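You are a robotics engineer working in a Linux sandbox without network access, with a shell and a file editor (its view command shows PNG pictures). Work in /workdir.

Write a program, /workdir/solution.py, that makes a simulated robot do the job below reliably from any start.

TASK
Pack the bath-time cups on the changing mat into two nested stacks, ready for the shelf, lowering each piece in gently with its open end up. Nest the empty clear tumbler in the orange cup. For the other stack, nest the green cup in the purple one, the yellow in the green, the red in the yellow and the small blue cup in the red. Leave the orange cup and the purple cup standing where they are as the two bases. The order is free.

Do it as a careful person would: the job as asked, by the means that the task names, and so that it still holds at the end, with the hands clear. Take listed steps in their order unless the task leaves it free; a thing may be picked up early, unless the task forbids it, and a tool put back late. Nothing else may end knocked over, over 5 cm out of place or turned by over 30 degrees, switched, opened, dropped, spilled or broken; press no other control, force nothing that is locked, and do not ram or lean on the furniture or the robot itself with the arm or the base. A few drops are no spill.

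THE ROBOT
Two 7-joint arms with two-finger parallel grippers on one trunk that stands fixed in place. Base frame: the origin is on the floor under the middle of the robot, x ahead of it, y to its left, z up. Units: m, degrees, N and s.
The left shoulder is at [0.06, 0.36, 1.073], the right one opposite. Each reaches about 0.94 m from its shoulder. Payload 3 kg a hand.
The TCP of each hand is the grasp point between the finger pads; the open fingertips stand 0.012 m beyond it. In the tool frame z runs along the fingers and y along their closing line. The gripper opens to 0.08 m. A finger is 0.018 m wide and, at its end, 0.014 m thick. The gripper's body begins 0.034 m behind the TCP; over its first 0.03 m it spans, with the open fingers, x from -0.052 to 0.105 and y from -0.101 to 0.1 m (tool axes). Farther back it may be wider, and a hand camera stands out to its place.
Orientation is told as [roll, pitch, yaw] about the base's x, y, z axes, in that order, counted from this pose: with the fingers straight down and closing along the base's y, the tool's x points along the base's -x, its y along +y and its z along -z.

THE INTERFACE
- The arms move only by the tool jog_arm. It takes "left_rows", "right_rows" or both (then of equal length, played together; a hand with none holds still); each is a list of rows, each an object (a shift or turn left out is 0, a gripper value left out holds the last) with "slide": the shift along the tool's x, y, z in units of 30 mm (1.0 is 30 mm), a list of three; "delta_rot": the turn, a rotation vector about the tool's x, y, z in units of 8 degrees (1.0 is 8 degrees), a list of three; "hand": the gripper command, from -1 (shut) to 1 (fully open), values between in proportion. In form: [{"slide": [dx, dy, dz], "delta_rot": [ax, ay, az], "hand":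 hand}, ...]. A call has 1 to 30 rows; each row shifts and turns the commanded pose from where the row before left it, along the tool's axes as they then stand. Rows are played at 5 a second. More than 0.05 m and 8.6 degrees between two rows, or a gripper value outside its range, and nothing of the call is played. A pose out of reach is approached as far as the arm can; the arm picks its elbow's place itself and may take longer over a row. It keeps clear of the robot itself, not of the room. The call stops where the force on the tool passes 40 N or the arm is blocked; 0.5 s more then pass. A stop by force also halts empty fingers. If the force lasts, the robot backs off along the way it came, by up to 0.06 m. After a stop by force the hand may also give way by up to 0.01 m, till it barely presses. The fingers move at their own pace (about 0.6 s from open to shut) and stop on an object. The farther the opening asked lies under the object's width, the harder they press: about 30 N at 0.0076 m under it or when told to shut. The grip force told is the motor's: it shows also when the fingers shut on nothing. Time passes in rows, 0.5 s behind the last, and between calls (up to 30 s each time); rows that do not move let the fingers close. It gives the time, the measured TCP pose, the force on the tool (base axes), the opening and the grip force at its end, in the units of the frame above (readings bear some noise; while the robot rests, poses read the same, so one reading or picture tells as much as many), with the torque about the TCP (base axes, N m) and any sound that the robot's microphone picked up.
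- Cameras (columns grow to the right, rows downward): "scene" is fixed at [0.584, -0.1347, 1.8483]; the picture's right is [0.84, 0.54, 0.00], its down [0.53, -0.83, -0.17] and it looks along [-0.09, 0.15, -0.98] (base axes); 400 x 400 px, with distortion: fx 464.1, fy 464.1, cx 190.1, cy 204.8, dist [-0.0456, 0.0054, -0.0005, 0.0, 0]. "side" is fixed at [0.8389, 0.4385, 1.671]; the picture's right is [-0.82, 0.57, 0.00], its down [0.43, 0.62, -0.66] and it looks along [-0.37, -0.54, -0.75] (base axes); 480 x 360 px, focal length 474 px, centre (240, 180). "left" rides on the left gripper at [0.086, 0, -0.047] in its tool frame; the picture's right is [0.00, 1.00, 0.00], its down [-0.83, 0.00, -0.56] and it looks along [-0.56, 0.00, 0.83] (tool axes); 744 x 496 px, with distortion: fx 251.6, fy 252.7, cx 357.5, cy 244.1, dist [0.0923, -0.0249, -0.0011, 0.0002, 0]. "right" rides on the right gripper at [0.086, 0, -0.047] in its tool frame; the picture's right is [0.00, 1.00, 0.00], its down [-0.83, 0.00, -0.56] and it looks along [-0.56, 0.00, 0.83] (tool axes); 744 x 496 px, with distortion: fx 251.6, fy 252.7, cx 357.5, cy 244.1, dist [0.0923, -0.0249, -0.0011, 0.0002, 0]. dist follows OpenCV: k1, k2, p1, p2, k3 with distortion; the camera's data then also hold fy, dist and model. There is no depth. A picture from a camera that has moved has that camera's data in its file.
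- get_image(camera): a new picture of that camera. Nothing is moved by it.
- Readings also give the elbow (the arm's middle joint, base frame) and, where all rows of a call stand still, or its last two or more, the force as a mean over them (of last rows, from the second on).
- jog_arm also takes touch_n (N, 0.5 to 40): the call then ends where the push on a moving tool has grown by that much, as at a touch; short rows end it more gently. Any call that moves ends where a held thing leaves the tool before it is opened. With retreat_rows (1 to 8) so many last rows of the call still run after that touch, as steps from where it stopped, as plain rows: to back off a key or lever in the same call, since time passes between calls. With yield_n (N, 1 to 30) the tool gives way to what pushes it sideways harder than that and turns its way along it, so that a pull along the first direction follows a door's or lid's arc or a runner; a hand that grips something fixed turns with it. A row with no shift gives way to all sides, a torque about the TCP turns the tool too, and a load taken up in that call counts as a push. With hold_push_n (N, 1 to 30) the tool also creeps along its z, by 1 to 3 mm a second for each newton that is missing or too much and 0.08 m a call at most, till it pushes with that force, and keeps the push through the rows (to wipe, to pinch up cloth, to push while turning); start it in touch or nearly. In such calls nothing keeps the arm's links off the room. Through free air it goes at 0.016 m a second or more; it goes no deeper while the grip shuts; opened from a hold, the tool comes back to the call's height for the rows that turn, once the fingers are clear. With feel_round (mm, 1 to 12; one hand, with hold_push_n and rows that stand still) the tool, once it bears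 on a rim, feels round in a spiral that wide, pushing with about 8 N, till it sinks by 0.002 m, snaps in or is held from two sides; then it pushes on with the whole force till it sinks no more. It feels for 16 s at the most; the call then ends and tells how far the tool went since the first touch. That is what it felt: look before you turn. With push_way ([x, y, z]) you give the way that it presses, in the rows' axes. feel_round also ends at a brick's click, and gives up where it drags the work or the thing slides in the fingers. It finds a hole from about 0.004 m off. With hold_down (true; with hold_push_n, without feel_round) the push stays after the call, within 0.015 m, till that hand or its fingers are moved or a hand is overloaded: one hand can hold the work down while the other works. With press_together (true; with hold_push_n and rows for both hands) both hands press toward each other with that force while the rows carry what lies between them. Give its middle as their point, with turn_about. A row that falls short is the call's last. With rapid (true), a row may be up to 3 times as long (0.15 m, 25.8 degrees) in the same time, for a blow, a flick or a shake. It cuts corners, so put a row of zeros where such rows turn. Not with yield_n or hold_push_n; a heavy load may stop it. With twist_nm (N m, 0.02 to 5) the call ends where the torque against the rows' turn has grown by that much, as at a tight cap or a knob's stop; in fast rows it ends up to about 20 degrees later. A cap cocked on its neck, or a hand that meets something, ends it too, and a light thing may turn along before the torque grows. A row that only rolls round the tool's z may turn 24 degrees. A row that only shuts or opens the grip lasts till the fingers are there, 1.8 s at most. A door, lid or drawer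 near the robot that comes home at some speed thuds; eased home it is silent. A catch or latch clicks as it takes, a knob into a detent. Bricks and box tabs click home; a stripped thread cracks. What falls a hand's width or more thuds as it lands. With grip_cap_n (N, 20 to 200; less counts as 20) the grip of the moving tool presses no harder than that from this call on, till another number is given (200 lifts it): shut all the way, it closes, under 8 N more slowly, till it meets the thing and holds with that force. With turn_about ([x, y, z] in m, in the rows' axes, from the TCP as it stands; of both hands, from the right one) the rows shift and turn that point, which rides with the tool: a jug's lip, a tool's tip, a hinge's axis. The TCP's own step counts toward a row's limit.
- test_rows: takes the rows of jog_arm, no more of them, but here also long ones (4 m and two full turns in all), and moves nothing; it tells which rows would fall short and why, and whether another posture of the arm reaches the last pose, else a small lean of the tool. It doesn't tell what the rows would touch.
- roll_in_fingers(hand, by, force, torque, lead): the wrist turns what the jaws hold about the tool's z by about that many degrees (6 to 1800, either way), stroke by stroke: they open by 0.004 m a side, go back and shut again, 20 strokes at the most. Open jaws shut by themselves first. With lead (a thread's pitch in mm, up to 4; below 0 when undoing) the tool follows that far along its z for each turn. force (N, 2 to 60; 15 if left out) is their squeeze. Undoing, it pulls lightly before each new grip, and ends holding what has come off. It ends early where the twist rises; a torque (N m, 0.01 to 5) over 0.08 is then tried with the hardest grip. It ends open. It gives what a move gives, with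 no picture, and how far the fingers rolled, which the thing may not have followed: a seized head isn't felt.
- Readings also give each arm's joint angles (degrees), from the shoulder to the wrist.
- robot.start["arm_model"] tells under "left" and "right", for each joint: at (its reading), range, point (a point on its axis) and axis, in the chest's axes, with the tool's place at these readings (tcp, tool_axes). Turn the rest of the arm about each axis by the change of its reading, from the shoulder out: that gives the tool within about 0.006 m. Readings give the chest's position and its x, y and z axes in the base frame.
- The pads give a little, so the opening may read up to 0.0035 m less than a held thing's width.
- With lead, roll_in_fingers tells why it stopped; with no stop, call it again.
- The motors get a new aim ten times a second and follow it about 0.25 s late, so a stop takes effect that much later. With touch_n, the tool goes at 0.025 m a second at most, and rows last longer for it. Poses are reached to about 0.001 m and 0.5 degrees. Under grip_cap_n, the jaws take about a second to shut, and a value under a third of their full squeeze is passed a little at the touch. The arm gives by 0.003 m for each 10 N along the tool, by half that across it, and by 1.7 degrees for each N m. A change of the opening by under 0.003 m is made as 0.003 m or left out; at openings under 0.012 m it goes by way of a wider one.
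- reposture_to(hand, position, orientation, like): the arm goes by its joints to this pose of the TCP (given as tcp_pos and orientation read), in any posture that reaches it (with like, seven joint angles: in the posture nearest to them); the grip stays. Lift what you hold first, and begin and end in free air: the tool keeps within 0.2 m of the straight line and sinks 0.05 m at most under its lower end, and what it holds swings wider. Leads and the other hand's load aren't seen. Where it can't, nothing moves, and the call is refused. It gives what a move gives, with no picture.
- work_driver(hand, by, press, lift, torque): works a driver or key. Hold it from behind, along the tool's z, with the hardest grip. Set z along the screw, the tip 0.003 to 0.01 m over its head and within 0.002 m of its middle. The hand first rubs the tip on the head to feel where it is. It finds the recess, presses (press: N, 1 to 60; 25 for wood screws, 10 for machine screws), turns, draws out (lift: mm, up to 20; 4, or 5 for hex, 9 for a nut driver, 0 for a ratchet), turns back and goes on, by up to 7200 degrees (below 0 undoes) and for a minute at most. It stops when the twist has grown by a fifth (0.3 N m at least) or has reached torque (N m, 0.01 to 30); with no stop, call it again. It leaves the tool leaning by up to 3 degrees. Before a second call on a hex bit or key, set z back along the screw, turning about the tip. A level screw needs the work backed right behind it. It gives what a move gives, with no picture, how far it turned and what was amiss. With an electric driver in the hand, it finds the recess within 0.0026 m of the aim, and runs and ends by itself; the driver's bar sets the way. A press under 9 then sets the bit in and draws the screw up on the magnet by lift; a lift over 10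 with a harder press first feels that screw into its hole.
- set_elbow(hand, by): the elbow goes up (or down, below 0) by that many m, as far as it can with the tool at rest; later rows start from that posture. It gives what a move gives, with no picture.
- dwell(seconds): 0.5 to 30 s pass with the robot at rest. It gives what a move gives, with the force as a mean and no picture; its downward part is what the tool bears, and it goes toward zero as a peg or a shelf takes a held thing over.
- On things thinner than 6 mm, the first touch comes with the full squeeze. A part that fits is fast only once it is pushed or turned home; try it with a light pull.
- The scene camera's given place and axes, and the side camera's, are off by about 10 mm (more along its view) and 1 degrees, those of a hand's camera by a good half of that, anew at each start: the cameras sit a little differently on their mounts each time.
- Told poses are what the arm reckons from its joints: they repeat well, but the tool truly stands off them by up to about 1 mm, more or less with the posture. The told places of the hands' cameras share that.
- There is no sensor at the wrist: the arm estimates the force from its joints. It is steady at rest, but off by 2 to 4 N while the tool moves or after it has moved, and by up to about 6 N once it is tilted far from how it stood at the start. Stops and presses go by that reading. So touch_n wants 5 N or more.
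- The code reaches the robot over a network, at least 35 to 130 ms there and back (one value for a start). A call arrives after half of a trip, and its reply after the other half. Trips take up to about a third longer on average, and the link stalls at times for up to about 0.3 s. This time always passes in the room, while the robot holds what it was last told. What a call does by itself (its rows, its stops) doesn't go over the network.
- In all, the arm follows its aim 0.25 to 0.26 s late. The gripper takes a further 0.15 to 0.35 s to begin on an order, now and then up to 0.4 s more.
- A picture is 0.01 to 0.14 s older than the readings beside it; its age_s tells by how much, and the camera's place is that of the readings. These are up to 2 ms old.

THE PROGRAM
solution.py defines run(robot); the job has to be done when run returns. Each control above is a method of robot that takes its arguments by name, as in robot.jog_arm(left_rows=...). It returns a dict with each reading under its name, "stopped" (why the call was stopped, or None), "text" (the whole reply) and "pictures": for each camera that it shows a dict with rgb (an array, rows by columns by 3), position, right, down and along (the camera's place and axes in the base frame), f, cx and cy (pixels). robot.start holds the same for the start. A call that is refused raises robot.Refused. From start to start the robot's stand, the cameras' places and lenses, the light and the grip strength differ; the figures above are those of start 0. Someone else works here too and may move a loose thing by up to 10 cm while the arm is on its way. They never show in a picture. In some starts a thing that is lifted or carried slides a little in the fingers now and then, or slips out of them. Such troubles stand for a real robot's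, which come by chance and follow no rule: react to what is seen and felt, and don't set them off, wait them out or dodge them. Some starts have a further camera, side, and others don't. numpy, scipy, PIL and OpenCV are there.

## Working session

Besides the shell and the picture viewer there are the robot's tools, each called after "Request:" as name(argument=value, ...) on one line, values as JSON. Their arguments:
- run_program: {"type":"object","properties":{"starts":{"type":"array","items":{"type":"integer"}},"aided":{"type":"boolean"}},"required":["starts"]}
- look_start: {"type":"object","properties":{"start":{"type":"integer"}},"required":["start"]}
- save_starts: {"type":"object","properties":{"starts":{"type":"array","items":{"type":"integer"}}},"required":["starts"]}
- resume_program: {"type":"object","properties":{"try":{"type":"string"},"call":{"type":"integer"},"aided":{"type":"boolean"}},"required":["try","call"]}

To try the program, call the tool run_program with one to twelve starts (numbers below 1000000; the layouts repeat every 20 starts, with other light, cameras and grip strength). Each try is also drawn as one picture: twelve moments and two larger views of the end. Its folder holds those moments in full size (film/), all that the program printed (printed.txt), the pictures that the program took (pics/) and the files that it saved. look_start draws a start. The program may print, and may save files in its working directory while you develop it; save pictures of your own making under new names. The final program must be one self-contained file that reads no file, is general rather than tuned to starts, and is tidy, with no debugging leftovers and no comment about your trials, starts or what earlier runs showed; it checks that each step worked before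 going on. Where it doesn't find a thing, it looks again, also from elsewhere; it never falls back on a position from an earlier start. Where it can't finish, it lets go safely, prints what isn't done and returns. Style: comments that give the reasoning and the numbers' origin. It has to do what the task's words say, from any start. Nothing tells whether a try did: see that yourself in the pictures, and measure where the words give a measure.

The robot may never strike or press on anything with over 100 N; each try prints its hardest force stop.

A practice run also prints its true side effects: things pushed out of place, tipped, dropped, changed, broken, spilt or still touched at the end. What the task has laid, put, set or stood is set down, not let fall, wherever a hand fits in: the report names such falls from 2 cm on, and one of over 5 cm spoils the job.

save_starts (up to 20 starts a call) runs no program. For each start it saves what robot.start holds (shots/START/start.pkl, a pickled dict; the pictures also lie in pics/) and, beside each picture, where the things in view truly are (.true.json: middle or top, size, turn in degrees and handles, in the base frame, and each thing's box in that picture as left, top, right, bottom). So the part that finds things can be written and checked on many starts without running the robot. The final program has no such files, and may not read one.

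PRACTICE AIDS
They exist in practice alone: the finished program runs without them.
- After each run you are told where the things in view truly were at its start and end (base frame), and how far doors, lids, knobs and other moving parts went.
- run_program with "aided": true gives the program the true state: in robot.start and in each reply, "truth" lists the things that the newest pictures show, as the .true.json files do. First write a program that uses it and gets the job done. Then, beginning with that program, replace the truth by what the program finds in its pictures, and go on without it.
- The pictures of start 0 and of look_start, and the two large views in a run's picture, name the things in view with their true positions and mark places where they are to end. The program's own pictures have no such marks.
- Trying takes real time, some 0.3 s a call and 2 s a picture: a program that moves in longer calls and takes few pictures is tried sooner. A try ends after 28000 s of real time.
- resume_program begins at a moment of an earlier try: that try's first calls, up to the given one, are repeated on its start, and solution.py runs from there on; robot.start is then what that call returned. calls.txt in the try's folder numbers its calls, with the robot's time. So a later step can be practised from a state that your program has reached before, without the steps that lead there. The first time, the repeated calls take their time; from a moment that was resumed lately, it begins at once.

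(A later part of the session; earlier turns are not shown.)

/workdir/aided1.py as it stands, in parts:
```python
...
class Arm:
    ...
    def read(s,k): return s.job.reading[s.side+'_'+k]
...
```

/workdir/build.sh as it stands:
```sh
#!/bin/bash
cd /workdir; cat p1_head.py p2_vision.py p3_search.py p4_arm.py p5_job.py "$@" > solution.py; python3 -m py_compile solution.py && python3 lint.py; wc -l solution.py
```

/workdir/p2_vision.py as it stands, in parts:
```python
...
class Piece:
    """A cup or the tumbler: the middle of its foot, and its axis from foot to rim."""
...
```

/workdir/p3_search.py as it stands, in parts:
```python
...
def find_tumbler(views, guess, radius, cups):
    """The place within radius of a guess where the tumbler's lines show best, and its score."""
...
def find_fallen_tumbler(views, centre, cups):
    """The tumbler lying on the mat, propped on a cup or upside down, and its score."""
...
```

```bash
cd /workdir && head -c 29000 p5_job.py
```

```text
# The hand's tilts that are tried; beyond them its camera or wrist comes down on the mat.
TILTS = range(-55, 56, 5)


def sits_in(inner, outer):
    """Whether a piece is seated upright in its outer cup, within what a picture can tell."""
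    offset = inner.foot - outer.foot - SEAT_RISE[inner.name] * UP
    play = 0.013 if inner.name == "tumbler" else 0.006
    return np.linalg.norm(offset[:2]) < play and abs(offset[2]) < 0.007 and inner.lean < FALLEN


def opening_for(name):
    """8 mm of room on each side of the rim, as far as the gripper opens."""
    return min(0.08, 2 * SHAPES[name][1] + 0.016)


def grip_depth(name, tilt):
    """How far under the rim the TCP goes.

    A nested cup stands only 10 mm proud, so cups are held shallowly. The tumbler is held
    deeper, as far as its rim then stays 8 mm from the palm (34 mm behind the TCP).
    """
    if name != "tumbler":
        return 0.002
    angle = np.radians(abs(tilt))
    return np.clip((0.026 - SHAPES[name][1] * np.sin(angle)) / np.cos(angle), 0.002, 0.02)


def upright_tilt(axis):
    """The hand's tilt at which a held piece stands upright, from its axis in tool axes."""
    return np.degrees(np.arctan2(-axis[0], -axis[2]))


class Job:
    """What is known of the scene, and the steps of the job."""

    def __init__(self, robot):
        self.robot = robot
        self.arms = [Arm(robot, side) for side in ("left", "right")]
        self.arm = None
        self.mat = None
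        self.centre = None  # the middle of the cups, on the mat
        self.pieces = {}  # the pieces whose place is known, save the held one
        self.doubts = {}  # how far off those places may be
        self.held = None  # the piece in the fingers, in tool axes
        self.bumps = []  # stances on the way to which the hand touched something

    # ---- What is where

    @property
    def load(self):
        """The held piece in the base frame."""
        return self.held.carried(*self.arm.tool[:2])

    def hold(self, piece):
        place, axes, _ = self.arm.tool
        self.held = piece.carried(-place @ axes, axes.T)

    def nested(self, name):
        outer = NESTS_IN.get(name)
        return name in self.pieces and outer in self.pieces and sits_in(self.pieces[name], self.pieces[outer])

    def stacks(self):
        """The known cups, grouped as they stand in each other, outermost first."""
        stacks = []
        for name in CUPS:
            if self.nested(name):
                stacks[-1].append(self.pieces[name])
            elif name in self.pieces:
                stacks.append([self.pieces[name]])
        return stacks

    def besides(self, *names):
        return [piece for name, piece in self.pieces.items() if name not in names]

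    def observe(self, view):
        """Brings the cups' places up to date from a view; returns the names of those it shows."""
        loads = [self.load] if self.held else []
        seen = set()
        for stack in self.stacks():
            others = self.besides(*(cup.name for cup in stack)) + loads
            cups = sight(view, stack, others, 2)
            if not cups:
                continue
            # A sighting is weighed against the earlier ones, unless it shows that the cup was moved.
            shift = cups[0].foot - stack[0].foot
            old, new = self.doubts.get(stack[0].name, 1.0), view.doubt(cups[0].middle)
            weight = 1 if np.linalg.norm(shift) > 2 * np.hypot(old, new) else old ** 2 / (old ** 2 + new ** 2)
            for cup in stack:
                self.pieces[cup.name] = cup.shifted(weight * shift)
                self.doubts[cup.name] = max(np.sqrt(weight) * new, 0.002)
                seen.add(cup.name)
        return seen

    def take_bearings(self):
        """Places the cups roughly, from the first pictures or else with the arms drawn back."""
        tools = {arm.side: arm.tool for arm in self.arms}
        views = [View(picture, tool=tools.get(name)) for name, picture in self.robot.start["pictures"].items()]
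        for heading in (0, 50, -50, None):
            cups = locate_cups(views)
            if len({cup.name for cup in cups}) >= 3:
                break
            if heading is None:
                raise Trouble("the cups are nowhere to be seen")
            for arm in self.arms:
                arm.draw_in()
                arm.feel_to(Stance(arm.tool[0], heading, 20))
                views.append(arm.look())
            views.append(View(self.robot.get_image(camera="scene")["pictures"]["scene"]))
        self.mat = Mat(np.median([cup.foot[2] for cup in cups]))
        for name in {cup.name for cup in cups}:
            foot = np.median([cup.foot for cup in cups if cup.name == name], axis=0)
            self.pieces[name] = Piece(name, [*foot[:2], self.mat.floor])
        self.centre = np.mean([cup.foot for cup in self.pieces.values()], axis=0)

    def survey(self, target, turn=0):
        """Views of a spot on the mat from four sides, differing enough to calibrate on."""
        views = []
        for twist, tilt, distance in ((-50, -10, 0.27), (0, 10, 0.3), (60, -15, 0.27), (10, -25, 0.3)):
            aim = Stance(target, self.arm.bearing(target) + twist + turn, tilt)
            # The camera sits at [0.086, 0, -0.047] and looks along [-0.56, 0, 0.83] (tool axes).
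            stance = aim.shifted(-aim.axes @ (np.array([0.086, 0, -0.047]) + distance * np.array([-0.56, 0, 0.83])))
            stance = stance.at_height(max(stance.place[2], self.mat.floor + 0.17))
            # Where that is too near or too far for the arm, the wide lens makes up for a shift.
            outward = unit((target - self.arm.shoulder) * LEVEL)
            for shift in sorted(np.arange(-0.2, 0.21, 0.02), key=abs):
                shifted = stance.shifted(shift * outward)
                if self.arm.strain(shifted) < 0.3:
                    way = self.route(shifted)
                    if way:
                        self.arm.move(way, 0.04)
                        views.append(self.arm.look())
                    break
        return views

    def bring_in(self, arm):
        """Makes an arm the working one: parks the other, and calibrates this one's camera."""
        for other in self.arms:
            if other is not arm:
                other.draw_in()
        self.arm, views = arm, []
        arm.set_gap(0.08)
        for turn in (0, 25, -25):
            if arm.mount is None:
                views += self.survey(self.centre, turn)
                arm.mount, rise = calibrate(views, self.stacks()) or (None, 0)
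                self.mat.floor += rise
                self.centre += rise * UP
                self.pieces = {name: piece.shifted(rise * UP) for name, piece in self.pieces.items()}
        if arm.mount is None:
            raise Trouble(f"the {arm.side} camera sees too little of the cups to be calibrated")
        return views

    def take_stock(self, views):
        """Enters all that a survey's views show; returns the names of those pieces."""
        seen = set().union(*(self.observe(view) for view in views))
        for name in SHAPES if views else []:
            if name in seen or self.find_in_outer(name, views) or self.find_anywhere(name, views):
                seen.add(name)
        return seen

    def seek(self, name, last_seen):
        """Forgets where a piece was and looks for it afresh, there and along the mat."""
        self.pieces.pop(name, None)
        lengthwise = np.cross(UP, self.mat.across)
        for target, turn in ((last_seen, 0), (self.centre + 0.12 * lengthwise, 25), (self.centre - 0.12 * lengthwise, -25)):
            if name in self.take_stock(self.survey(np.r_[target[:2], self.mat.floor], turn)):
                return
        raise Missing(f"the {name} piece is not to be found on the mat")

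    def find_anywhere(self, name, views):
        """Whether a survey's views show a piece, standing or fallen; if so it is entered."""
        others = self.besides(name)
        if name == "tumbler":
            # Over several views the tumbler scores 0.25 or more, and chance edges under 0.1.
            piece, score = find_tumbler(views, Piece(name, self.centre), 0.35, others)
            if score < 0.22:
                piece, score = max((piece, score), find_fallen_tumbler(views, self.centre, others), key=lambda find: find[1])
            piece = piece if score > 0.15 else None
        else:
            piece = find_cup(views, name, self.centre, others)
        if piece:
            stands = piece.lean < FALLEN and abs(piece.foot[2] - self.mat.floor) < 0.006
            self.pieces[name] = Piece(name, [*piece.middle[:2], self.mat.floor]) if stands else piece
            self.doubts.pop(name, None)
        return piece is not None

    def find_in_outer(self, name, views):
        """Whether views show a piece in its outer cup; if so it is entered as it sits there."""
        outer = self.pieces.get(NESTS_IN.get(name))
        if outer is None:
            return False
        seated = Piece(name, outer.foot + SEAT_RISE[name] * UP)
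        if name == "tumbler":
            tumbler, score = find_tumbler(views, seated, 0.014, self.besides(name))
            if score > 0.15:
                self.pieces[name] = tumbler
            return score > 0.15
        fits = [fit_cups([view], [seated], self.besides(name), 5) for view in views]
        (cup,), share, count = max(fits, key=lambda fit: fit[2])
        found = share > 0.65 and count >= 20 and sits_in(cup, outer)
        if found:
            # Where a wedged cup sits is known better than one picture tells it.
            self.pieces[name] = seated
        return found

    # ---- Planning

    def room(self, stance, gap, handled=None, beside_fingers=(), held=None):
        """The least distance of the hand, and what it holds, from the mat and the other pieces."""
        hand, fingers = stance.to_base(HAND), stance.to_base(finger_points(gap).reshape(-1, 3))
        if held:
            fingers = np.vstack([fingers, stance.to_base(held.surface())])
        both = np.vstack([hand, fingers])
        return min([self.mat.distance(both).min()]
                   + [piece.distance(hand if piece.name in beside_fingers else both).min() for piece in self.besides(handled)])

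    def route(self, goal):
        """The lowest way to a stance that clears everything by 15 mm and is in reach, or None."""
        start = self.arm.stance
        for height in min(start.place[2], goal.place[2]) + np.arange(0, 0.25, 0.015):
            first, second = (end.at_height(max(height, end.place[2])) for end in (start, goal))
            if all(self.room(stance, self.arm.gap, held=self.held) > 0.015
                   for stance in [first, *self.arm.between(first, second, 0.015, 7)]):
                return [first, second, goal] if self.arm.can_follow([first, second, goal]) else None
        return None

    def cost(self, arm, stance, name, beside_fingers=()):
        """How awkward it is to come to a stance along the fingers, and to rise from it."""
        strain = max(arm.strain(stance), arm.strain(stance.shifted(0.06 * UP)), arm.strain(stance.backed(0.06)))
        if strain > 1:
            return np.inf
        room = min(self.room(stance.backed(back), opening_for(name), name, beside_fingers) for back in (0, 0.03))
        bumps = sum(np.linalg.norm(bump.place - stance.place) < 0.02 and abs(wrapped(bump.heading - stance.heading)) < 35
                    for bump in self.bumps)
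        # Places are known to 2 or 3 mm; 20 mm of room is ample.
        return np.inf if room < 0.003 else strain ** 2 + 2 * max(0, 1 - room / 0.02) ** 2 + abs(arm.twist(stance)) / 400 + bumps

    def stacked_with(self, cup):
        return [piece.name for piece in self.besides() if np.linalg.norm((piece.foot - cup.foot)[:2]) < 0.015]

    def plans(self, arm, name, outer):
        """Ways to move a piece into a cup, best first: (cost, stance at the grip, stance at the seat).

        The pieces are round, so the hand may turn between the two, but it keeps its tilt.
        """
        piece, seat = self.pieces[name], Piece(name, outer.foot + SEAT_RISE[name] * UP)
        stack, headings, plans = self.stacked_with(outer), np.arange(-180, 180, 10), []
        for tilt in TILTS:
            grips, seats = ([Stance(end.rim - grip_depth(name, tilt) * end.axis, heading, tilt) for heading in headings]
                            for end in (piece, seat))
            seat_costs = np.array([self.cost(arm, stance, name, stack) for stance in seats])
            for grip in grips if np.isfinite(seat_costs).any() else []:
                # A tilted fingertip stops on the outer rim sooner, which the tall tumbler needn't mind.
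                costs = (self.cost(arm, grip, name) + seat_costs + np.abs(wrapped(headings - grip.heading)) / 150
                         + (tilt / (45 if name == "tumbler" else 25)) ** 2)
                if np.isfinite(costs.min()):
                    plans.append((costs.min(), grip, seats[costs.argmin()]))
        return sorted(plans, key=lambda plan: plan[0])

    def righting_plans(self, name):
        """Ways to grip a fallen piece, square to its axis, so that tilting the hand raises it; as plans."""
        piece, plans = self.pieces[name], []
        inverted = piece.lean > 135
        end = piece.foot + 0.004 * piece.axis if inverted else piece.rim - 0.004 * piece.axis
        azimuth = np.degrees(np.arctan2(piece.axis[1], piece.axis[0]))
        for heading in azimuth + np.arange(0, 360, 15 if piece.lean > 180 - FALLEN else 180):
            for tilt in TILTS:
                grip = Stance(end, heading, tilt).backed(0.003)
                upright = upright_tilt(piece.axis @ grip.axes)
                cost = self.cost(self.arm, grip, name, self.stacked_with(piece)) + (upright / 25) ** 2
                # Tilting has to take it past its tipping point: onto its foot, or from its rim onto its side.
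                tips = abs(upright) < (160 if inverted else 75)
                if tips and np.isfinite(cost) and piece.distance(grip.to_base(HAND)).min() > 0.003:
                    plans.append((cost, grip, grip))
        return sorted(plans, key=lambda plan: plan[0])

    def handiest_arm(self):
        """The arm that best reaches the cups: each is planned into the most central one."""
        central = min(self.pieces.values(), key=lambda cup: np.linalg.norm(cup.foot - self.centre))

        def awkwardness(arm):
            return sum(min([20] + [plan[0] for plan in self.plans(arm, name, central)])
                       for name in self.pieces if name in NESTS_IN)

        # Near ties go to the first arm, so that the choice doesn't hang on a few rough millimetres.
        first, second = self.arms
        return second if 1.3 * awkwardness(second) + 1 < awkwardness(first) else first

    # ---- Handling

    def hover(self, name):
        """Opens the hand over a piece, as the best plan has it that the arm can follow."""
        fallen = self.pieces[name].lean > FALLEN
        plans = self.righting_plans(name) if fallen else self.plans(self.arm, name, self.pieces[NESTS_IN[name]])
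        for _, grip, seat in plans[:15]:
            way = self.route(grip.backed(0.065))
            if way and self.arm.can_follow([*way, grip, grip.shifted(0.06 * UP), seat.shifted(0.05 * UP), seat]):
                self.arm.move(way)
                self.arm.set_gap(opening_for(name))
                return grip, seat
        raise OutOfReach(f"the {self.arm.side} hand finds no way to the {name} piece")

    def track(self, name):
        """Looks at the piece that the hand is coming to; returns how far it is from where it was."""
        before, view = self.pieces[name], self.arm.look()
        seen = self.observe(view)
        if name == "tumbler":
            # In a single view the tumbler scores 0.16 or more, and chance edges up to as much.
            near, near_score = find_tumbler([view], before, 0.01, self.besides(name))
            far, far_score = find_tumbler([view], before, 0.11, self.besides(name))
            moved = far_score > max(near_score + 0.06, 0.2)
            if moved or near_score > 0.13:
                self.pieces[name] = far if moved else near
                seen.add(name)
        if name not in seen:
            raise Trouble(f"the {name} piece is not where it was")
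        return self.pieces[name].rim - before.rim

    def reach_for(self, name):
        """Brings the open fingers round a piece's rim; returns the stance planned for its seat.

        It is looked at from above, with the fingertips just short of it, and between them,
        for someone may shift it at any time.
        """
        for _ in range(6):
            grip, seat = self.hover(name)
            top = self.pieces[name].surface()[:, 2].max()
            for back in (min((top + 0.007 + grip.tip_depth - grip.place[2]) / -grip.axes[2, 2], 0.05), 0, None):
                shift = self.track(name)
                if np.linalg.norm(shift) > 0.005:
                    break
                grip = grip.shifted(shift)
                if back is None:
                    # Closing centres the piece between the pads; across them the hand has to.
                    if np.linalg.norm(self.arm.tool[0] - grip.place) > 0.003:
                        self.arm.feel_to(grip)
                    return seat
                if self.arm.feel_to(grip.backed(back), 0.004 if back == 0 else 0.005) > 0.004:
                    self.bumps.append(grip)
                    self.arm.move([self.arm.stance.backed(0.03)], 0.01)
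                    self.track(name)
                    break
        raise Trouble(f"the fingers don't get round the {name} piece")

    def feel_load(self):
        """Checks by the opening that the piece is in the fingers; the pads give by up to 4 mm."""
        if not 2 * self.held.foot_radius - 0.005 < self.arm.gap < 2 * self.held.rim_radius + 0.004:
            name, self.held = self.held.name, None
            raise Trouble(f"the {name} piece is not in the fingers")

    def look_at_load(self):
        """Measures how the piece now lies in the fingers; returns the view and the cups it shows."""
        self.feel_load()
        view = self.arm.look()
        if self.held.name == "tumbler":
            piece = find_held_tumbler(view, self.load, self.besides())
        else:
            (piece,), share, _ = fit_cups([view], [self.load], self.besides(), 5)
            if share < 0.6:
                raise Trouble(f"the {piece.name} cup lies oddly in the fingers")
        self.hold(piece)
        return view, self.observe(view)

    def take(self, name):
        self.arm.set_gap(0)
        self.hold(self.pieces.pop(name))
        self.feel_load()
        self.arm.move([self.arm.stance.shifted(0.025 * UP)], 0.01)
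        self.look_at_load()

    def stance_with_foot_at(self, foot, heading):
        """The stance that holds the piece upright with its foot at a place."""
        tilt, upright = self.arm.stance.tilt, upright_tilt(self.held.axis)
        # A lean of up to 4 degrees is within what a picture can tell, and does no harm.
        stance = Stance(foot, heading, upright if abs(upright - tilt) > 4 else tilt)
        return stance.shifted(-stance.axes @ self.held.foot)

    def carry_to(self, goal):
        way = self.route(goal)
        if not way:
            raise Trouble(f"there is no way to carry the {self.held.name} piece")
        self.arm.move(way, 0.02)

    def seat_stance(self, outer, planned):
        """The stance that seats the held piece, as it now lies in the fingers."""
        name = self.held.name
        seat = self.stance_with_foot_at(outer.foot + SEAT_RISE[name] * UP, planned.heading)
        if abs(seat.tilt - planned.tilt) > 12 or self.room(seat, opening_for(name), None, self.stacked_with(outer)) < 0:
            raise Trouble(f"the {name} piece has swung too far in the fingers")
        return seat

    def lower_in(self, name, planned):
        """Carries the held piece over its outer cup and lowers it till it is all but seated."""
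        outer = self.pieces[NESTS_IN[name]]
        for _ in range(5):
            over = self.seat_stance(outer, planned).shifted((outer.height - SEAT_RISE[name] + 0.02) * UP)
            self.carry_to(over)
            view, seen = self.look_at_load()
            outer = self.pieces[outer.name]
            if outer.name not in seen and match_cup(view, outer, [*self.besides(outer.name), self.load], 3)[3] > 35:
                raise Trouble(f"the {outer.name} cup is not where it was")
            # The foot has about 4 mm of room in the outer rim; a small error is taken up on the way.
            seat = self.seat_stance(outer, planned)
            if np.linalg.norm((seat.place - over.place)[:2]) > 0.005 or abs(seat.tilt - over.tilt) > 1:
                continue
            self.arm.move([seat.at_height(over.place[2] - 0.008)], 0.005)
            # The fingertips stop 1.5 mm over the outer rim, so as not to drag it when they open.
            self.arm.feel_to(seat.at_height(max(seat.place[2], outer.rim[2] + seat.tip_depth + 0.0015)), 0.003)
            self.look_at_load()
            if self.load.foot[2] - outer.foot[2] - SEAT_RISE[name] < 0.013:
                return
            if self.load.lean > FALLEN:
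                raise Trouble(f"the {name} piece has caught on the {outer.name} cup's rim")
        raise Trouble(f"the {name} piece doesn't go into the {outer.name} cup")

    def let_go(self):
        """Opens and draws back; returns where the piece was left."""
        piece, self.held = self.load, None
        self.arm.set_gap(opening_for(piece.name))
        self.arm.move([self.arm.stance.backed(0.05)], 0.01)
        return piece

    def free_stances(self):
        """Stances that hold the piece 20 mm over a free spot among the cups, the most upright and nearest first."""
        here, name, options = self.arm.stance, self.held.name, []
        spots = self.centre + grid(0.15, 0.025) + 0.02 * UP
        for tilt in TILTS:
            for turn in range(-150, 151, 30):
                stance = Stance(np.zeros(3), here.heading + turn, tilt)
                piece = self.held.carried(stance.place, stance.axes)
                options += [((piece.lean / 5) ** 2 + abs(turn) / 90 + np.linalg.norm(place - here.place) / 0.1, stance, place)
                            for place in spots - piece.underside]
        for _, stance, place in sorted(options, key=lambda option: option[0]):
            stance = stance.shifted(place)
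            if (self.cost(self.arm, stance.shifted(-0.02 * UP), name) < 1.5
                    and self.room(stance, opening_for(name), held=self.held) > 0.018
                    and all(piece.distance(stance.to_base(self.held.surface()) - 0.02 * UP).min() > 0.012
                            for piece in self.besides())):
                yield stance

    def put_down(self):
        """Lowers the held piece where it is till it touches, and lets go; returns where it was left."""
        self.arm.feel_to(self.arm.stance.shifted((self.mat.floor - self.load.underside[2]) * UP), 0.003)
        return self.let_go()

    def set_aside(self):
        """Sets the held piece down on a free spot, as nearly upright as the hand can; returns where."""
        for _ in range(3):
            way = next(filter(None, map(self.route, islice(self.free_stances(), 15))), None)
            if not way:
                raise Trouble(f"there is no room to set the {self.held.name} piece down")
            self.arm.move(way, 0.02)
            expected = self.load
            self.look_at_load()
            if np.linalg.norm(self.load.foot - expected.foot) < 0.008:
                break
        return self.put_down()

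    def nest(self, name):
        seat = self.reach_for(name)
        self.take(name)
        self.lower_in(name, seat)
        self.let_go()
        view = self.arm.look()
        self.find_in_outer(name, [view])
        self.observe(view)
        if not self.nested(name):
            raise Trouble(f"the {name} piece doesn't sit in the {NESTS_IN[name]} cup")

    def stand_up(self, name):
        """Stands a fallen piece up, or lays one that is upside down on its side; returns where."""
        self.reach_for(name)
        self.take(name)
        return self.set_aside()

    def clear_hand(self):
        """Leaves the hand empty, open and well above the pieces, whatever it was at."""
        if self.held:
            try:
                self.feel_load()
                self.set_aside()
            except Trouble as trouble:
                print(trouble)
        if self.held:
            self.put_down()
        if self.arm:
            stance = self.arm.stance
            self.arm.play(self.arm.rows([stance.at_height(max(stance.place[2], self.mat.floor + 0.2))], 0.02, 7))
            self.arm.set_gap(0.08)

    def see_to(self, name):
        """Nests one piece, looking afresh and trying again after any trouble."""
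        last_seen, outer, arms_tried = self.centre, NESTS_IN[name], 1
        for attempt in range(7):
            try:
                if attempt or name not in self.pieces:
                    self.seek(name, last_seen)
                if outer not in self.pieces:
                    self.seek(outer, self.centre)
                if self.pieces[name].lean > FALLEN:
                    last_seen = self.stand_up(name).foot
                    continue
                if not self.nested(name):
                    self.nest(name)
                return
            except Trouble as trouble:
                print(trouble)
                last_seen = self.pieces[name].foot if name in self.pieces else self.arm.tool[0]
                self.clear_hand()
                arms_tried += isinstance(trouble, OutOfReach)
                if isinstance(trouble, Missing) or arms_tried > 2:
                    return
                if isinstance(trouble, OutOfReach):
                    self.bring_in(next(arm for arm in self.arms if arm is not self.arm))

    def review(self):
        """Looks at everything once more, and forgets the pieces that are not seen."""
        seen = self.take_stock(self.survey(self.centre))
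        self.pieces = {name: piece for name, piece in self.pieces.items() if name in seen}

    def undone(self):
        return [name for name in NESTS_IN if not self.nested(name)]

    def run(self):
        self.take_bearings()
        views = self.bring_in(self.handiest_arm())
        self.take_stock(views)
        self.mat.find_sides(views, [stack[0] for stack in self.stacks()])
        for _ in range(2):
            for name in self.undone():
                # A cup that has yet to be lifted must stay empty.
                if NESTS_IN[name] not in self.undone():
                    self.see_to(name)
            self.review()
            if not self.undone():
                return


def run(robot):
    job = Job(robot)
    for step in (job.run, job.clear_hand):
        try:
            step()
        except Trouble as trouble:
            print(trouble)
    undone = ", ".join(f"{name} in {NESTS_IN[name]}" for name in job.undone())
    print(f"Not done: {undone}." if undone else "Both stacks are nested.")
```

```bash
cd /workdir && tail -c +29001 p5_job.py
```

```text
(no output)
```

```bash
cd /workdir && cat devcfg.py devdrop.py devlog.py brief.sh t_right.py; ls runs
```

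```text
DROPS = dict(tumbler=(15, 50), green=(55, 80), yellow=(55, 80), red=(55, 80), blue=(55,80))

# ---- DEV ONLY: let pieces fall on purpose
_DROP = {}
_carry = Job.carry_to
def _carry_drop(self, goal):
    rng = _DROP.setdefault('rng', np.random.default_rng(int(self.robot.start['pictures']['left']['f'] * 1000)))
    which = self.held.name
    if which not in DROPS or _DROP.get(which):
        return _carry(self, goal)
    _DROP[which] = True
    way = self.route(goal)
    here = self.arm.stance
    share = rng.uniform(0.1, 0.7)
    if DROPS[which]:
        for _ in range(200):
            there = Stance(way[0].place + share * (way[1].place - way[0].place) + (0.01 + rng.uniform(0, 0.04)) * UP, here.heading + rng.uniform(-150, 150), here.tilt + rng.choice([-1, 1]) * rng.uniform(*DROPS[which]))
            if abs(there.tilt) < 85 and self.arm.strain(there) < 0.8 and self.room(there, 0.08, held=self.held) > 0.016 and self.route(there): break
        else: return _carry(self, goal)
        self.arm.move(self.route(there))
        self.arm.set_gap(0.08)
    else:
        rows = self.arm.rows(way[:2], 0.02, 7)
        k = max(1, int(share * len(rows)) - 1)
        rows = rows[:k + 4]
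        rows[k]['hand'] = 1.0
        self.arm.play(rows)
    print('DROPPED', which)
    self.arm.set_gap(0)
    self.feel_load()
Job.carry_to = _carry_drop


# ---- DEV ONLY
import functools, pickle, time
_F = open('log.txt', 'w'); _DATA = []; _DEPTH = [0]
def _log(*a): print('  ' * _DEPTH[0], *a, file=_F, flush=True)
def _fmt(x):
    if isinstance(x, Piece): return f'<{x.name} {np.round(x.foot, 4).tolist()} lean {x.lean:.0f}' + (f' az {np.degrees(np.arctan2(x.axis[1], x.axis[0])):.0f} mid {np.round(x.middle, 3).tolist()}>' if x.lean > 8 else '>')
    if isinstance(x, Stance): return f'<S {np.round(x.place, 4).tolist()} h{x.heading:.0f} t{x.tilt:.0f}>'
    if isinstance(x, View): return 'view'
    if isinstance(x, (Arm, Job)): return ''
    if isinstance(x, np.ndarray): return str(np.round(x, 4).tolist())
    if isinstance(x, (list, tuple, set)): return '[' + ' '.join(_fmt(y) for y in list(x)[:7]) + ']'
    if isinstance(x, float): return f'{x:.4f}'
    return str(x)
def _wrap(f, args=True):
    @functools.wraps(f)
    def g(*a, **k):
        _log(f.__name__, _fmt(a) if args else ''); _DEPTH[0] += 1; t = time.process_time()
        try: r = f(*a, **k)
        except Exception as e:
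            _log('!!', repr(e)); _DEPTH[0] -= 1; raise
        if r is not None: _log('->', _fmt(r), f'({time.process_time() - t:.1f}s)')
        _DEPTH[0] -= 1
        return r
    return g
for _n in 'take_bearings survey bring_in seek find_in_outer hover track take look_at_load lower_in let_go set_aside clear_hand see_to handiest_arm stand_up put_down find_anywhere review'.split():
    if hasattr(Job, _n): setattr(Job, _n, _wrap(getattr(Job, _n)))
Job.hold = _wrap(Job.hold); Arm.feel_to = _wrap(Arm.feel_to)
for _n in 'calibrate find_tumbler find_held_tumbler find_fallen_tumbler find_cup'.split():
    if _n in globals(): globals()[_n] = _wrap(globals()[_n], False)
_play = Arm.play
def _p(self, rows, **k):
    r = _play(self, rows, **k); d = self.reading; s = self.side
    _log('jog', d['t'], len(rows), _fmt(self.stance), 'gap', self.gap, d[s + '_grip_force'], 'E', d[s + '_elbow'], 'F', d[s + '_force'], r or '', [l for l in d['text'].split('\n') if not l.startswith(('left_', 'right_', 't:', 'chest', 'left joints', 'right joints', 'stopped'))] or '')
    return r
Arm.play = _p
_can = Arm.can_follow
def _c(self, way):
    r = _can(self, way)
    if not r: _log('cannot', _fmt(way))
    return r
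Arm.can_follow = _c
_W = {'orange': .083, 'purple': .076, 'green': .069, 'yellow': .062, 'red': .055, 'blue': .048, 'tumbler': .064}
_TRUE = {}
Arm.held_log = None
_lal = Job.look_at_load
def _l(self):
    l = self.load; self.arm.held_log = (l.name, l.foot, l.axis, [(p.name, p.foot, p.axis) for p in self.besides()])
    try: return _lal(self)
    finally: self.arm.held_log = None
Job.look_at_load = _l
def _look(self):
    r = self.robot.get_image(camera=self.side); p = r['pictures'][self.side]
    for t in r.get('truth', []):
        if t['name'] in ('stacking cup', 'toothbrush glass'):
            n = 'tumbler' if t['name'][0] == 't' else min(CUPS, key=lambda n: abs(_W[n] - max(t['size'])))
            c = np.array(t['centre'])
            if n not in _TRUE or np.linalg.norm(c - _TRUE[n]) > 0.0015: _log('   TRUE', n, 'foot' if t['tilt'] < 8 else 'MIDDLE', (c - UP * SHAPES[n][2] / 2 * (t['tilt'] < 8)).round(4).tolist(), 'tilt', t['tilt'])
            _TRUE[n] = c
    _DATA.append(dict(tag=str(len(_DATA)), side=self.side, pic=p, truth=r.get('truth'), mount=self.mount, held=self.held_log, reading={k: v for k, v in self.reading.items() if k not in ('pictures', 'truth', 'arm_model')}))
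    _log('look', len(_DATA) - 1)
    return View(p, np.zeros(6) if self.mount is None else self.mount, self.tool)
Arm.look = _look
_run = run
def run(robot):
    try: _run(robot)
    finally: pickle.dump(_DATA, open('data.pkl', 'wb'))
#!/bin/bash
grep -n "" "$1/log.txt" | grep -E "see_to|TRUE|!!|find_cup|find_fallen|find_anywhere|stand_up|put_down|-> \[?<|hold|stopped|cannot" | grep -v "jog.*  $" | sed 's/  */ /g' | cut -c1-${2:-170}
import pickle, sys, time, ds, collections
exec(''.join(open(f).read() for f in 'p1_head.py p2_vision.py p3_search.py p4_arm.py p5_job.py'.split()))
class R:
    class Refused(Exception): pass
    def test_rows(self, **k): return {'text': 'every row is in reach'}
rng=np.random.default_rng(1)
for s in (0,1,11):
    r = R(); r.start, th = ds.start(s)
    job = Job(r); job.mat=Mat(0.929); job.mat.middle=np.r_[th['mat'][:2],0.929]; a=np.radians(th['mat'][2]); job.mat.across=np.array([np.cos(a),np.sin(a),0])
    job.centre=np.mean([th[n] for n in CUPS],axis=0)
    for name in ('tumbler','green','blue'):
      res=collections.Counter(); t=time.time()
      for trial in range(int(sys.argv[1])):
        job.pieces={n:Piece(n,th[n]) for n in CUPS if n!=name}
        if name!='tumbler': job.pieces['tumbler']=Piece('tumbler',th['orange']+0.005*UP)
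        if name=='blue':
            for k,n in enumerate(('green','yellow','red')): job.pieces[n]=Piece(n,th['purple']+0.01*(k+1)*UP)
        while True:
            p=Piece.resting(name,job.centre+np.r_[rng.uniform(-.15,.15,2),0],180 if (name!='tumbler' and trial%5==0) else 86,rng.uniform(0,360))
            if all(o.distance(p.surface()).min()>0.002 for o in job.besides()) and abs((p.middle-job.mat.middle)@job.mat.across)<0.13: break
        out='none'
        for arm in (job.arms[::-1] if s==1 else job.arms):
            job.arm=arm; job.pieces[name]=p; job.held=None
            pl=job.righting_plans(name)
            if not pl: continue
            g=pl[0][1]
            arm.reading=dict(r.start); arm.reading.update({f'{arm.side}_tcp_pos':g.place,f'{arm.side}_orientation':[0,-g.tilt,g.heading],f'{arm.side}_finger_gap':2*p.rim_radius})
            job.hold(job.pieces.pop(name)); arm.reading[f'{arm.side}_tcp_pos']=g.place+0.025*UP
            way = next(filter(None, map(job.route, islice(job.free_stances(), 15))), None)
            out=('inv ' if p.lean>135 else '')+('1st ' if arm.side==('right' if s==1 else 'left') else '2nd ')+(f'lean {round(job.held.carried(way[-1].place,way[-1].axes).lean,-1):.0f}' if way else 'noway')
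            break
        res[out]+=1
      print(s,name,dict(sorted(res.items())),round(time.time()-t))
002_start0
003_start0
004_start0
004_start1
004_start11
005_start11
006_start1
006_start14
006_start17
006_start2
006_start3
006_start4
006_start5
006_start7
007_start0
007_start1
007_start11
008_start0
008_start1
008_start11
009_start20
009_start21
009_start22
009_start24
009_start26
009_start27
009_start28
009_start30
009_start31
009_start34
009_start37
009_start39
010_start30
011_start34
012_start34
013_start40
013_start41
013_start42
013_start43
013_start44
013_start45
013_start46
013_start47
013_start48
013_start50
013_start51
013_start54
014_start60
014_start61
014_start71
015_start60
015_start61
015_start71
```

```bash
cd /workdir && python3 - <<'E'
s=open('p5_job.py').read()
old=s[s.index("            # Over several views the tumbler scores 0.25"):s.index("        else:\n            piece = find_cup")]
new='''            # Over several views the tumbler scores 0.25 or more. Chance edges score up to 0.13
            # for a standing one, and up to 0.2 for a fallen one, which has more poses to fit them.
            piece, score = find_tumbler(views, Piece(name, self.centre), 0.35, others)
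            fallen, fallen_score = find_fallen_tumbler(views, self.centre, others) if score < 0.22 else (None, 0)
            piece = fallen if fallen_score > 0.24 else piece if score > 0.16 else None
'''
s=s.replace(old,new)
open('p5_job.py','w').write(s)
E
echo "DROPS = dict(tumbler=(15, 50), green=(55, 80), red=(55, 80))" > devcfg.py; ./build.sh devcfg.py devdrop.py devlog.py
```

```text
1428 solution.py
```

Request:
run_program(starts=[60,61,71], aided=true)

```text
start 60: the program ran to its end; ended at 347 s after 225 calls; force stops 0; side effects: stacking cup tipped; picture: runs/016_start60/film.png
truly, at the start (base frame, m): toothbrush glass middle [0.615, -0.148, 0.982], turned -45.0 degrees; stacking cup middle [0.742, 0.092, 0.949], turned -45.0 degrees; stacking cup middle [0.573, 0.064, 0.949], turned -45.0 degrees; stacking cup middle [0.658, 0.007, 0.949], turned -45.0 degrees; stacking cup middle [0.714, -0.078, 0.949], turned -45.0 degrees; stacking cup middle [0.509, -0.028, 0.949], turned -45.0 degrees; stacking cup middle [0.573, -0.078, 0.949], turned -45.0 degrees; changing mat middle [0.746, 0.1, 0.949], turned -42.0 degrees; toothpaste dispenser tongue middle [0.757, 0.576, 1.206], slid to -0.0 (shut 0.0, open 0.016); wash corner light switch middle [0.664, -0.613, 1.12], turned to 7.0 degrees (shut -7.0, open 7.0)
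truly, at the end (base frame, m): toothbrush glass middle [0.744, 0.09, 0.986], turned -141.0 degrees; stacking cup middle [0.742, 0.092, 0.949], turned -45.0 degrees; stacking cup middle [0.651, 0.196, 0.96], turned -150.0 degrees; stacking cup middle [0.666, 0.0, 0.949], turned -46.0 degrees; stacking cup middle [0.733, -0.074, 0.949], turned -39.0 degrees; stacking cup middle [0.503, -0.023, 0.949], turned -52.0 degrees; stacking cup middle [0.511, -0.076, 0.949], turned -74.0 degrees; changing mat middle [0.746, 0.1, 0.949], turned -42.0 degrees
truly, parts that move: toothpaste dispenser tongue slides from 0 (shut) to 16 (open) mm: -0 at the start, -0 to -0 on the way, -0 at the end; wash corner light switch turns from -7 (shut) to 7 (open) degrees: 7 at the start, 7 to 7 on the way, 7 at the end; baby powder flip cap turns from 0 (shut) to 150 (open) degrees: -0 at the start, -0 to -0 on the way, -0 at the end; cold water stop valve handle turns from 0 (shut) to 90 (open) degrees: 90 at the start, 90 to 90 on the way, 90 at the end; baby lotion flip cap turns from 0 (shut) to 150 (open) degrees: -0 at the start, -0 to -0 on the way, -0 at the end
DROPPED tumbler
the tumbler piece is not in the fingers
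DROPPED green
the green piece is not in the fingers
the left hand finds no way to the green piece
the right hand finds no way to the green piece
the right hand finds no way to the green piece
the left hand finds no way to the green piece
Not done: green in purple, yellow in green, red in yellow, blue in red.

start 61: the program ran to its end; ended at 792 s after 339 calls; force stops 0; side effects: tooth glass tipped; stacking cup tipped; picture: runs/016_start61/film.png
truly, at the start (base frame, m): toothbrush glass middle [0.28, -0.49, 0.982], turned -90.0 degrees; stacking cup middle [0.54, -0.41, 0.949], turned -90.0 degrees; stacking cup middle [0.4, -0.31, 0.949], turned -90.0 degrees; stacking cup middle [0.42, -0.41, 0.949], turned -90.0 degrees; stacking cup middle [0.4, -0.51, 0.949], turned -90.0 degrees; stacking cup middle [0.29, -0.33, 0.949], turned -90.0 degrees; stacking cup middle [0.3, -0.41, 0.949], turned -90.0 degrees; water heater stop valve handle middle [0.603, -0.776, 1.231], turned to 90.0 degrees (shut 0.0, open 90.0); changing mat middle [0.548, -0.407, 0.949], turned -87.0 degrees; lid middle [0.54, -0.782, 0.983], turned -90.0 degrees; baby powder flip cap middle [0.669, -0.7, 1.014], turned to -0.0 degrees (shut 0.0, open 150.0); cold water stop valve handle middle [0.651, -0.776, 1.023], turned to 90.0 degrees (shut 0.0, open 90.0); barrier cream tub middle [0.54, -0.782, 0.94], turned -90.0 degrees; baby powder bottle middle [0.67, -0.7, 0.954], turned -90.0 degrees; toothpaste dispenser tongue middle [0.892, -0.078, 1.206], slid to -0.0 (shut 0.0, open 0.016); basin tap lever middle [0.754, 0.258, 1.071], turned to -0.0 degrees (shut 0.0, open 22.0)
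truly, at the end (base frame, m): toothbrush glass middle [0.299, -0.465, 0.958], turned 65.0 degrees; stacking cup middle [0.54, -0.41, 0.949], turned -90.0 degrees; stacking cup middle [0.423, -0.414, 0.959], turned -149.0 degrees; stacking cup middle [0.423, -0.414, 0.949], turned -89.0 degrees; stacking cup middle [0.423, -0.414, 0.969], turned -91.0 degrees; stacking cup middle [0.371, -0.354, 0.953], turned -167.0 degrees; stacking cup middle [0.288, -0.379, 0.949], turned -115.0 degrees; changing mat middle [0.548, -0.407, 0.949], turned -87.0 degrees; lid middle [0.54, -0.782, 0.983], turned -90.0 degrees; baby powder flip cap middle [0.669, -0.7, 1.014], turned to -0.0 degrees (shut 0.0, open 150.0); barrier cream tub middle [0.54, -0.782, 0.94], turned -90.0 degrees
truly, parts that move: water heater stop valve handle turns from 0 (shut) to 90 (open) degrees: 90 at the start, 90 to 90 on the way, 90 at the end; baby powder flip cap turns from 0 (shut) to 150 (open) degrees: -0 at the start, -0 to -0 on the way, -0 at the end; cold water stop valve handle turns from 0 (shut) to 90 (open) degrees: 90 at the start, 90 to 90 on the way, 90 at the end; toothpaste dispenser tongue slides from 0 (shut) to 16 (open) mm: -0 at the start, -0 to -0 on the way, -0 at the end; basin tap lever turns from 0 (shut) to 22 (open) degrees: -0 at the start, -0 to -0 on the way, -0 at the end; basin tap heat collar turns from -45 (shut) to 45 (open) degrees: 0 at the start, 0 to 0 on the way, 0 at the end; detergent drawer slides from 0 (shut) to 230 (open) mm: 0 at the start, 0 to 0 on the way, 0 at the end
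DROPPED tumbler
the tumbler piece is not in the fingers
the right hand finds no way to the tumbler piece
the left hand finds no way to the tumbler piece
the left hand finds no way to the green piece
the hand didn't arrive: stopped in row 12 (right hand): the held thing left the tool; the commanded pose is now the measured one
the green piece is not in the fingers
DROPPED red
the red piece is not in the fingers
the right hand finds no way to the red piece
the left hand finds no way to the red piece
the left hand finds no way to the tumbler piece
the right hand finds no way to the tumbler piece
the right hand finds no way to the red piece
the left hand finds no way to the red piece
Not done: tumbler in orange, red in yellow, blue in red.

start 71: the program ran to its end; ended at 557 s after 261 calls; force stops 0; side effects: tooth glass tipped; stacking cup tipped; tooth glass was dropped, not set down; picture: runs/016_start71/film.png
truly, at the start (base frame, m): toothbrush glass middle [0.63, -0.09, 0.982], turned -90.0 degrees; stacking cup middle [0.89, -0.01, 0.949], turned -90.0 degrees; stacking cup middle [0.75, 0.09, 0.949], turned -90.0 degrees; stacking cup middle [0.77, -0.01, 0.949], turned -90.0 degrees; stacking cup middle [0.75, -0.11, 0.949], turned -90.0 degrees; stacking cup middle [0.64, 0.07, 0.949], turned -90.0 degrees; stacking cup middle [0.65, -0.01, 0.949], turned -90.0 degrees
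truly, at the end (base frame, m): toothbrush glass middle [0.69, -0.12, 0.957], turned 40.0 degrees; stacking cup middle [0.89, -0.01, 0.949], turned -90.0 degrees; stacking cup middle [0.771, -0.01, 0.959], turned -70.0 degrees; stacking cup middle [0.771, -0.01, 0.949], turned -90.0 degrees; stacking cup middle [0.77, -0.01, 0.969], turned -77.0 degrees; stacking cup middle [0.711, 0.057, 0.953], turned -151.0 degrees; stacking cup middle [0.645, 0.0, 0.949], turned -87.0 degrees; wash corner light switch middle [0.336, -0.453, 1.12], turned to 7.0 degrees (shut -7.0, open 7.0); laundry light switch middle [0.336, -0.489, 1.12], turned to 7.0 degrees (shut -7.0, open 7.0); changing mat middle [0.898, -0.007, 0.949], turned -87.0 degrees
truly, parts that move: detergent drawer slides from 0 (shut) to 230 (open) mm: 0 at the start, 0 to 0 on the way, 0 at the end; washing machine start button slides from 0 (shut) to 2 (open) mm: -0 at the start, -0 to -0 on the way, -0 at the end; baby powder flip cap turns from 0 (shut) to 150 (open) degrees: -0 at the start, -0 to -0 on the way, -0 at the end; water heater stop valve handle turns from 0 (shut) to 90 (open) degrees: 90 at the start, 90 to 90 on the way, 90 at the end; cold water stop valve handle turns from 0 (shut) to 90 (open) degrees: 90 at the start, 90 to 90 on the way, 90 at the end; baby lotion flip cap turns from 0 (shut) to 150 (open) degrees: -0 at the start, -0 to -0 on the way, -0 at the end; wash corner light switch turns from -7 (shut) to 7 (open) degrees: 7 at the start, 7 to 7 on the way, 7 at the end; laundry light switch turns from -7 (shut) to 7 (open) degrees: 7 at the start, 7 to 7 on the way, 7 at the end
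DROPPED tumbler
the tumbler piece is not in the fingers
the left hand finds no way to the tumbler piece
the right hand finds no way to the tumbler piece
the hand didn't arrive: stopped in row 6 (right hand): the arm was blocked; the commanded pose is now the measured one
DROPPED red
the red piece is not in the fingers
the right hand finds no way to the red piece
the left hand finds no way to the red piece
the left hand finds no way to the tumbler piece
the right hand finds no way to the tumbler piece
the right hand finds no way to the red piece
the left hand finds no way to the red piece
Not done: tumbler in orange, red in yellow, blue in red.
```

```bash
cd /workdir && for r in 014_start60 014_start61 014_start71; do echo == $r; cat runs/$r/printed.txt | head -20; grep -E "TRUE.*MIDDLE" runs/$r/log.txt | sed 's/  */ /g' | head; done; echo; grep -n -B12 -A6 "left the tool" runs/016_start61/log.txt | sed 's/  */ /g' | cut -c1-200
```

```text
== 014_start60
DROPPED tumbler
the tumbler piece is not in the fingers
Traceback (most recent call last):
  File "solution.py", line 1280, in see_to
    self.nest(name)
    ~~~~~~~~~^^^^^^
  File "solution.py", line 1238, in nest
    self.lower_in(name, seat)
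    ~~~~~~~~~~~~~^^^^^^^^^^^^
  File "solution.py", line 1374, in g
    try: r = f(*a, **k)
             ~^^^^^^^^^
  File "solution.py", line 1173, in lower_in
    self.carry_to(over)
    ~~~~~~~~~~~~~^^^^^^
  File "solution.py", line 1353, in _carry_drop
    self.feel_load()
    ~~~~~~~~~~~~~~^^
  File "solution.py", line 1125, in feel_load
    raise Trouble(f"the {name} piece is not in the fingers")
== 014_start61
DROPPED tumbler
the tumbler piece is not in the fingers
Traceback (most recent call last):
  File "solution.py", line 1280, in see_to
    self.nest(name)
    ~~~~~~~~~^^^^^^
  File "solution.py", line 1238, in nest
    self.lower_in(name, seat)
    ~~~~~~~~~~~~~^^^^^^^^^^^^
  File "solution.py", line 1374, in g
    try: r = f(*a, **k)
             ~^^^^^^^^^
  File "solution.py", line 1173, in lower_in
    self.carry_to(over)
    ~~~~~~~~~~~~~^^^^^^
  File "solution.py", line 1353, in _carry_drop
    self.feel_load()
    ~~~~~~~~~~~~~~^^
  File "solution.py", line 1125, in feel_load
    raise Trouble(f"the {name} piece is not in the fingers")
== 014_start71
DROPPED tumbler
the tumbler piece is not in the fingers
Traceback (most recent call last):
  File "solution.py", line 1280, in see_to
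    self.nest(name)
    ~~~~~~~~~^^^^^^
  File "solution.py", line 1238, in nest
    self.lower_in(name, seat)
    ~~~~~~~~~~~~~^^^^^^^^^^^^
  File "solution.py", line 1374, in g
    try: r = f(*a, **k)
             ~^^^^^^^^^
  File "solution.py", line 1173, in lower_in
    self.carry_to(over)
    ~~~~~~~~~~~~~^^^^^^
  File "solution.py", line 1353, in _carry_drop
    self.feel_load()
    ~~~~~~~~~~~~~~^^
  File "solution.py", line 1125, in feel_load
    raise Trouble(f"the {name} piece is not in the fingers")

259- look 29
260- -> [-0.0001, -0.0001, 0.0] (0.1s)
261- take [ green]
262- jog 269.5 1 <S [0.3997, -0.3101, 0.9656] h-50 t-5> gap 0.0655 18.0 E [-0.0039, -0.3471, 1.3928] F [1.0, 1.7, 0.4] 
263- hold [ <green [0.3996, -0.31, 0.9282] lean 0>]
264- jog 270.7 3 <S [0.3993, -0.31, 0.9908] h-50 t-5> gap 0.0655 17.5 E [-0.022, -0.3471, 1.3887] F [0.1, 0.2, 0.7] 
265- look_at_load []
266- TRUE green foot [0.4, -0.31, 0.954] tilt 0
267- look 30
268- hold [ <green [0.399, -0.3097, 0.9542] lean 1>]
269- -> [view [red]] (0.1s)
270- lower_in [ green <S [0.4207, -0.41, 0.9762] h-50 t-5>]
271: jog 274.0 12 <S [0.4078, -0.3467, 1.0561] h-89 t-63> gap 0.0529 0.1 E [0.0281, -0.382, 1.397] F [-1.1, 1.8, -0.6] stopped in row 12 (right hand): the held thing left the tool; the commanded pose 
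272: !! Trouble("the hand didn't arrive: stopped in row 12 (right hand): the held thing left the tool; the commanded pose is now the measured one")
273- clear_hand []
274- jog 275.5 4 <S [0.4075, -0.3468, 1.128] h-89 t-63> gap 0.0059 0.0 E [-0.009, -0.376, 1.3921] F [-1.2, 0.9, -0.8] 
275- jog 277.3 1 <S [0.4075, -0.3468, 1.128] h-89 t-63> gap 0.08 0.0 E [-0.009, -0.376, 1.3921] F [-1.2, 1.3, -0.7] 
276- seek [ green [0.4078, -0.3467, 1.0561]]
277- survey [ [0.4078, -0.3467, 0.9282] 0]
278- jog 280.3 12 <S [0.3856, -0.3215, 1.1142] h-47 t-10> gap 0.08 0.1 E [-0.0671, -0.3529, 1.374] F [-0.9, 0.2, -0.1] 
```

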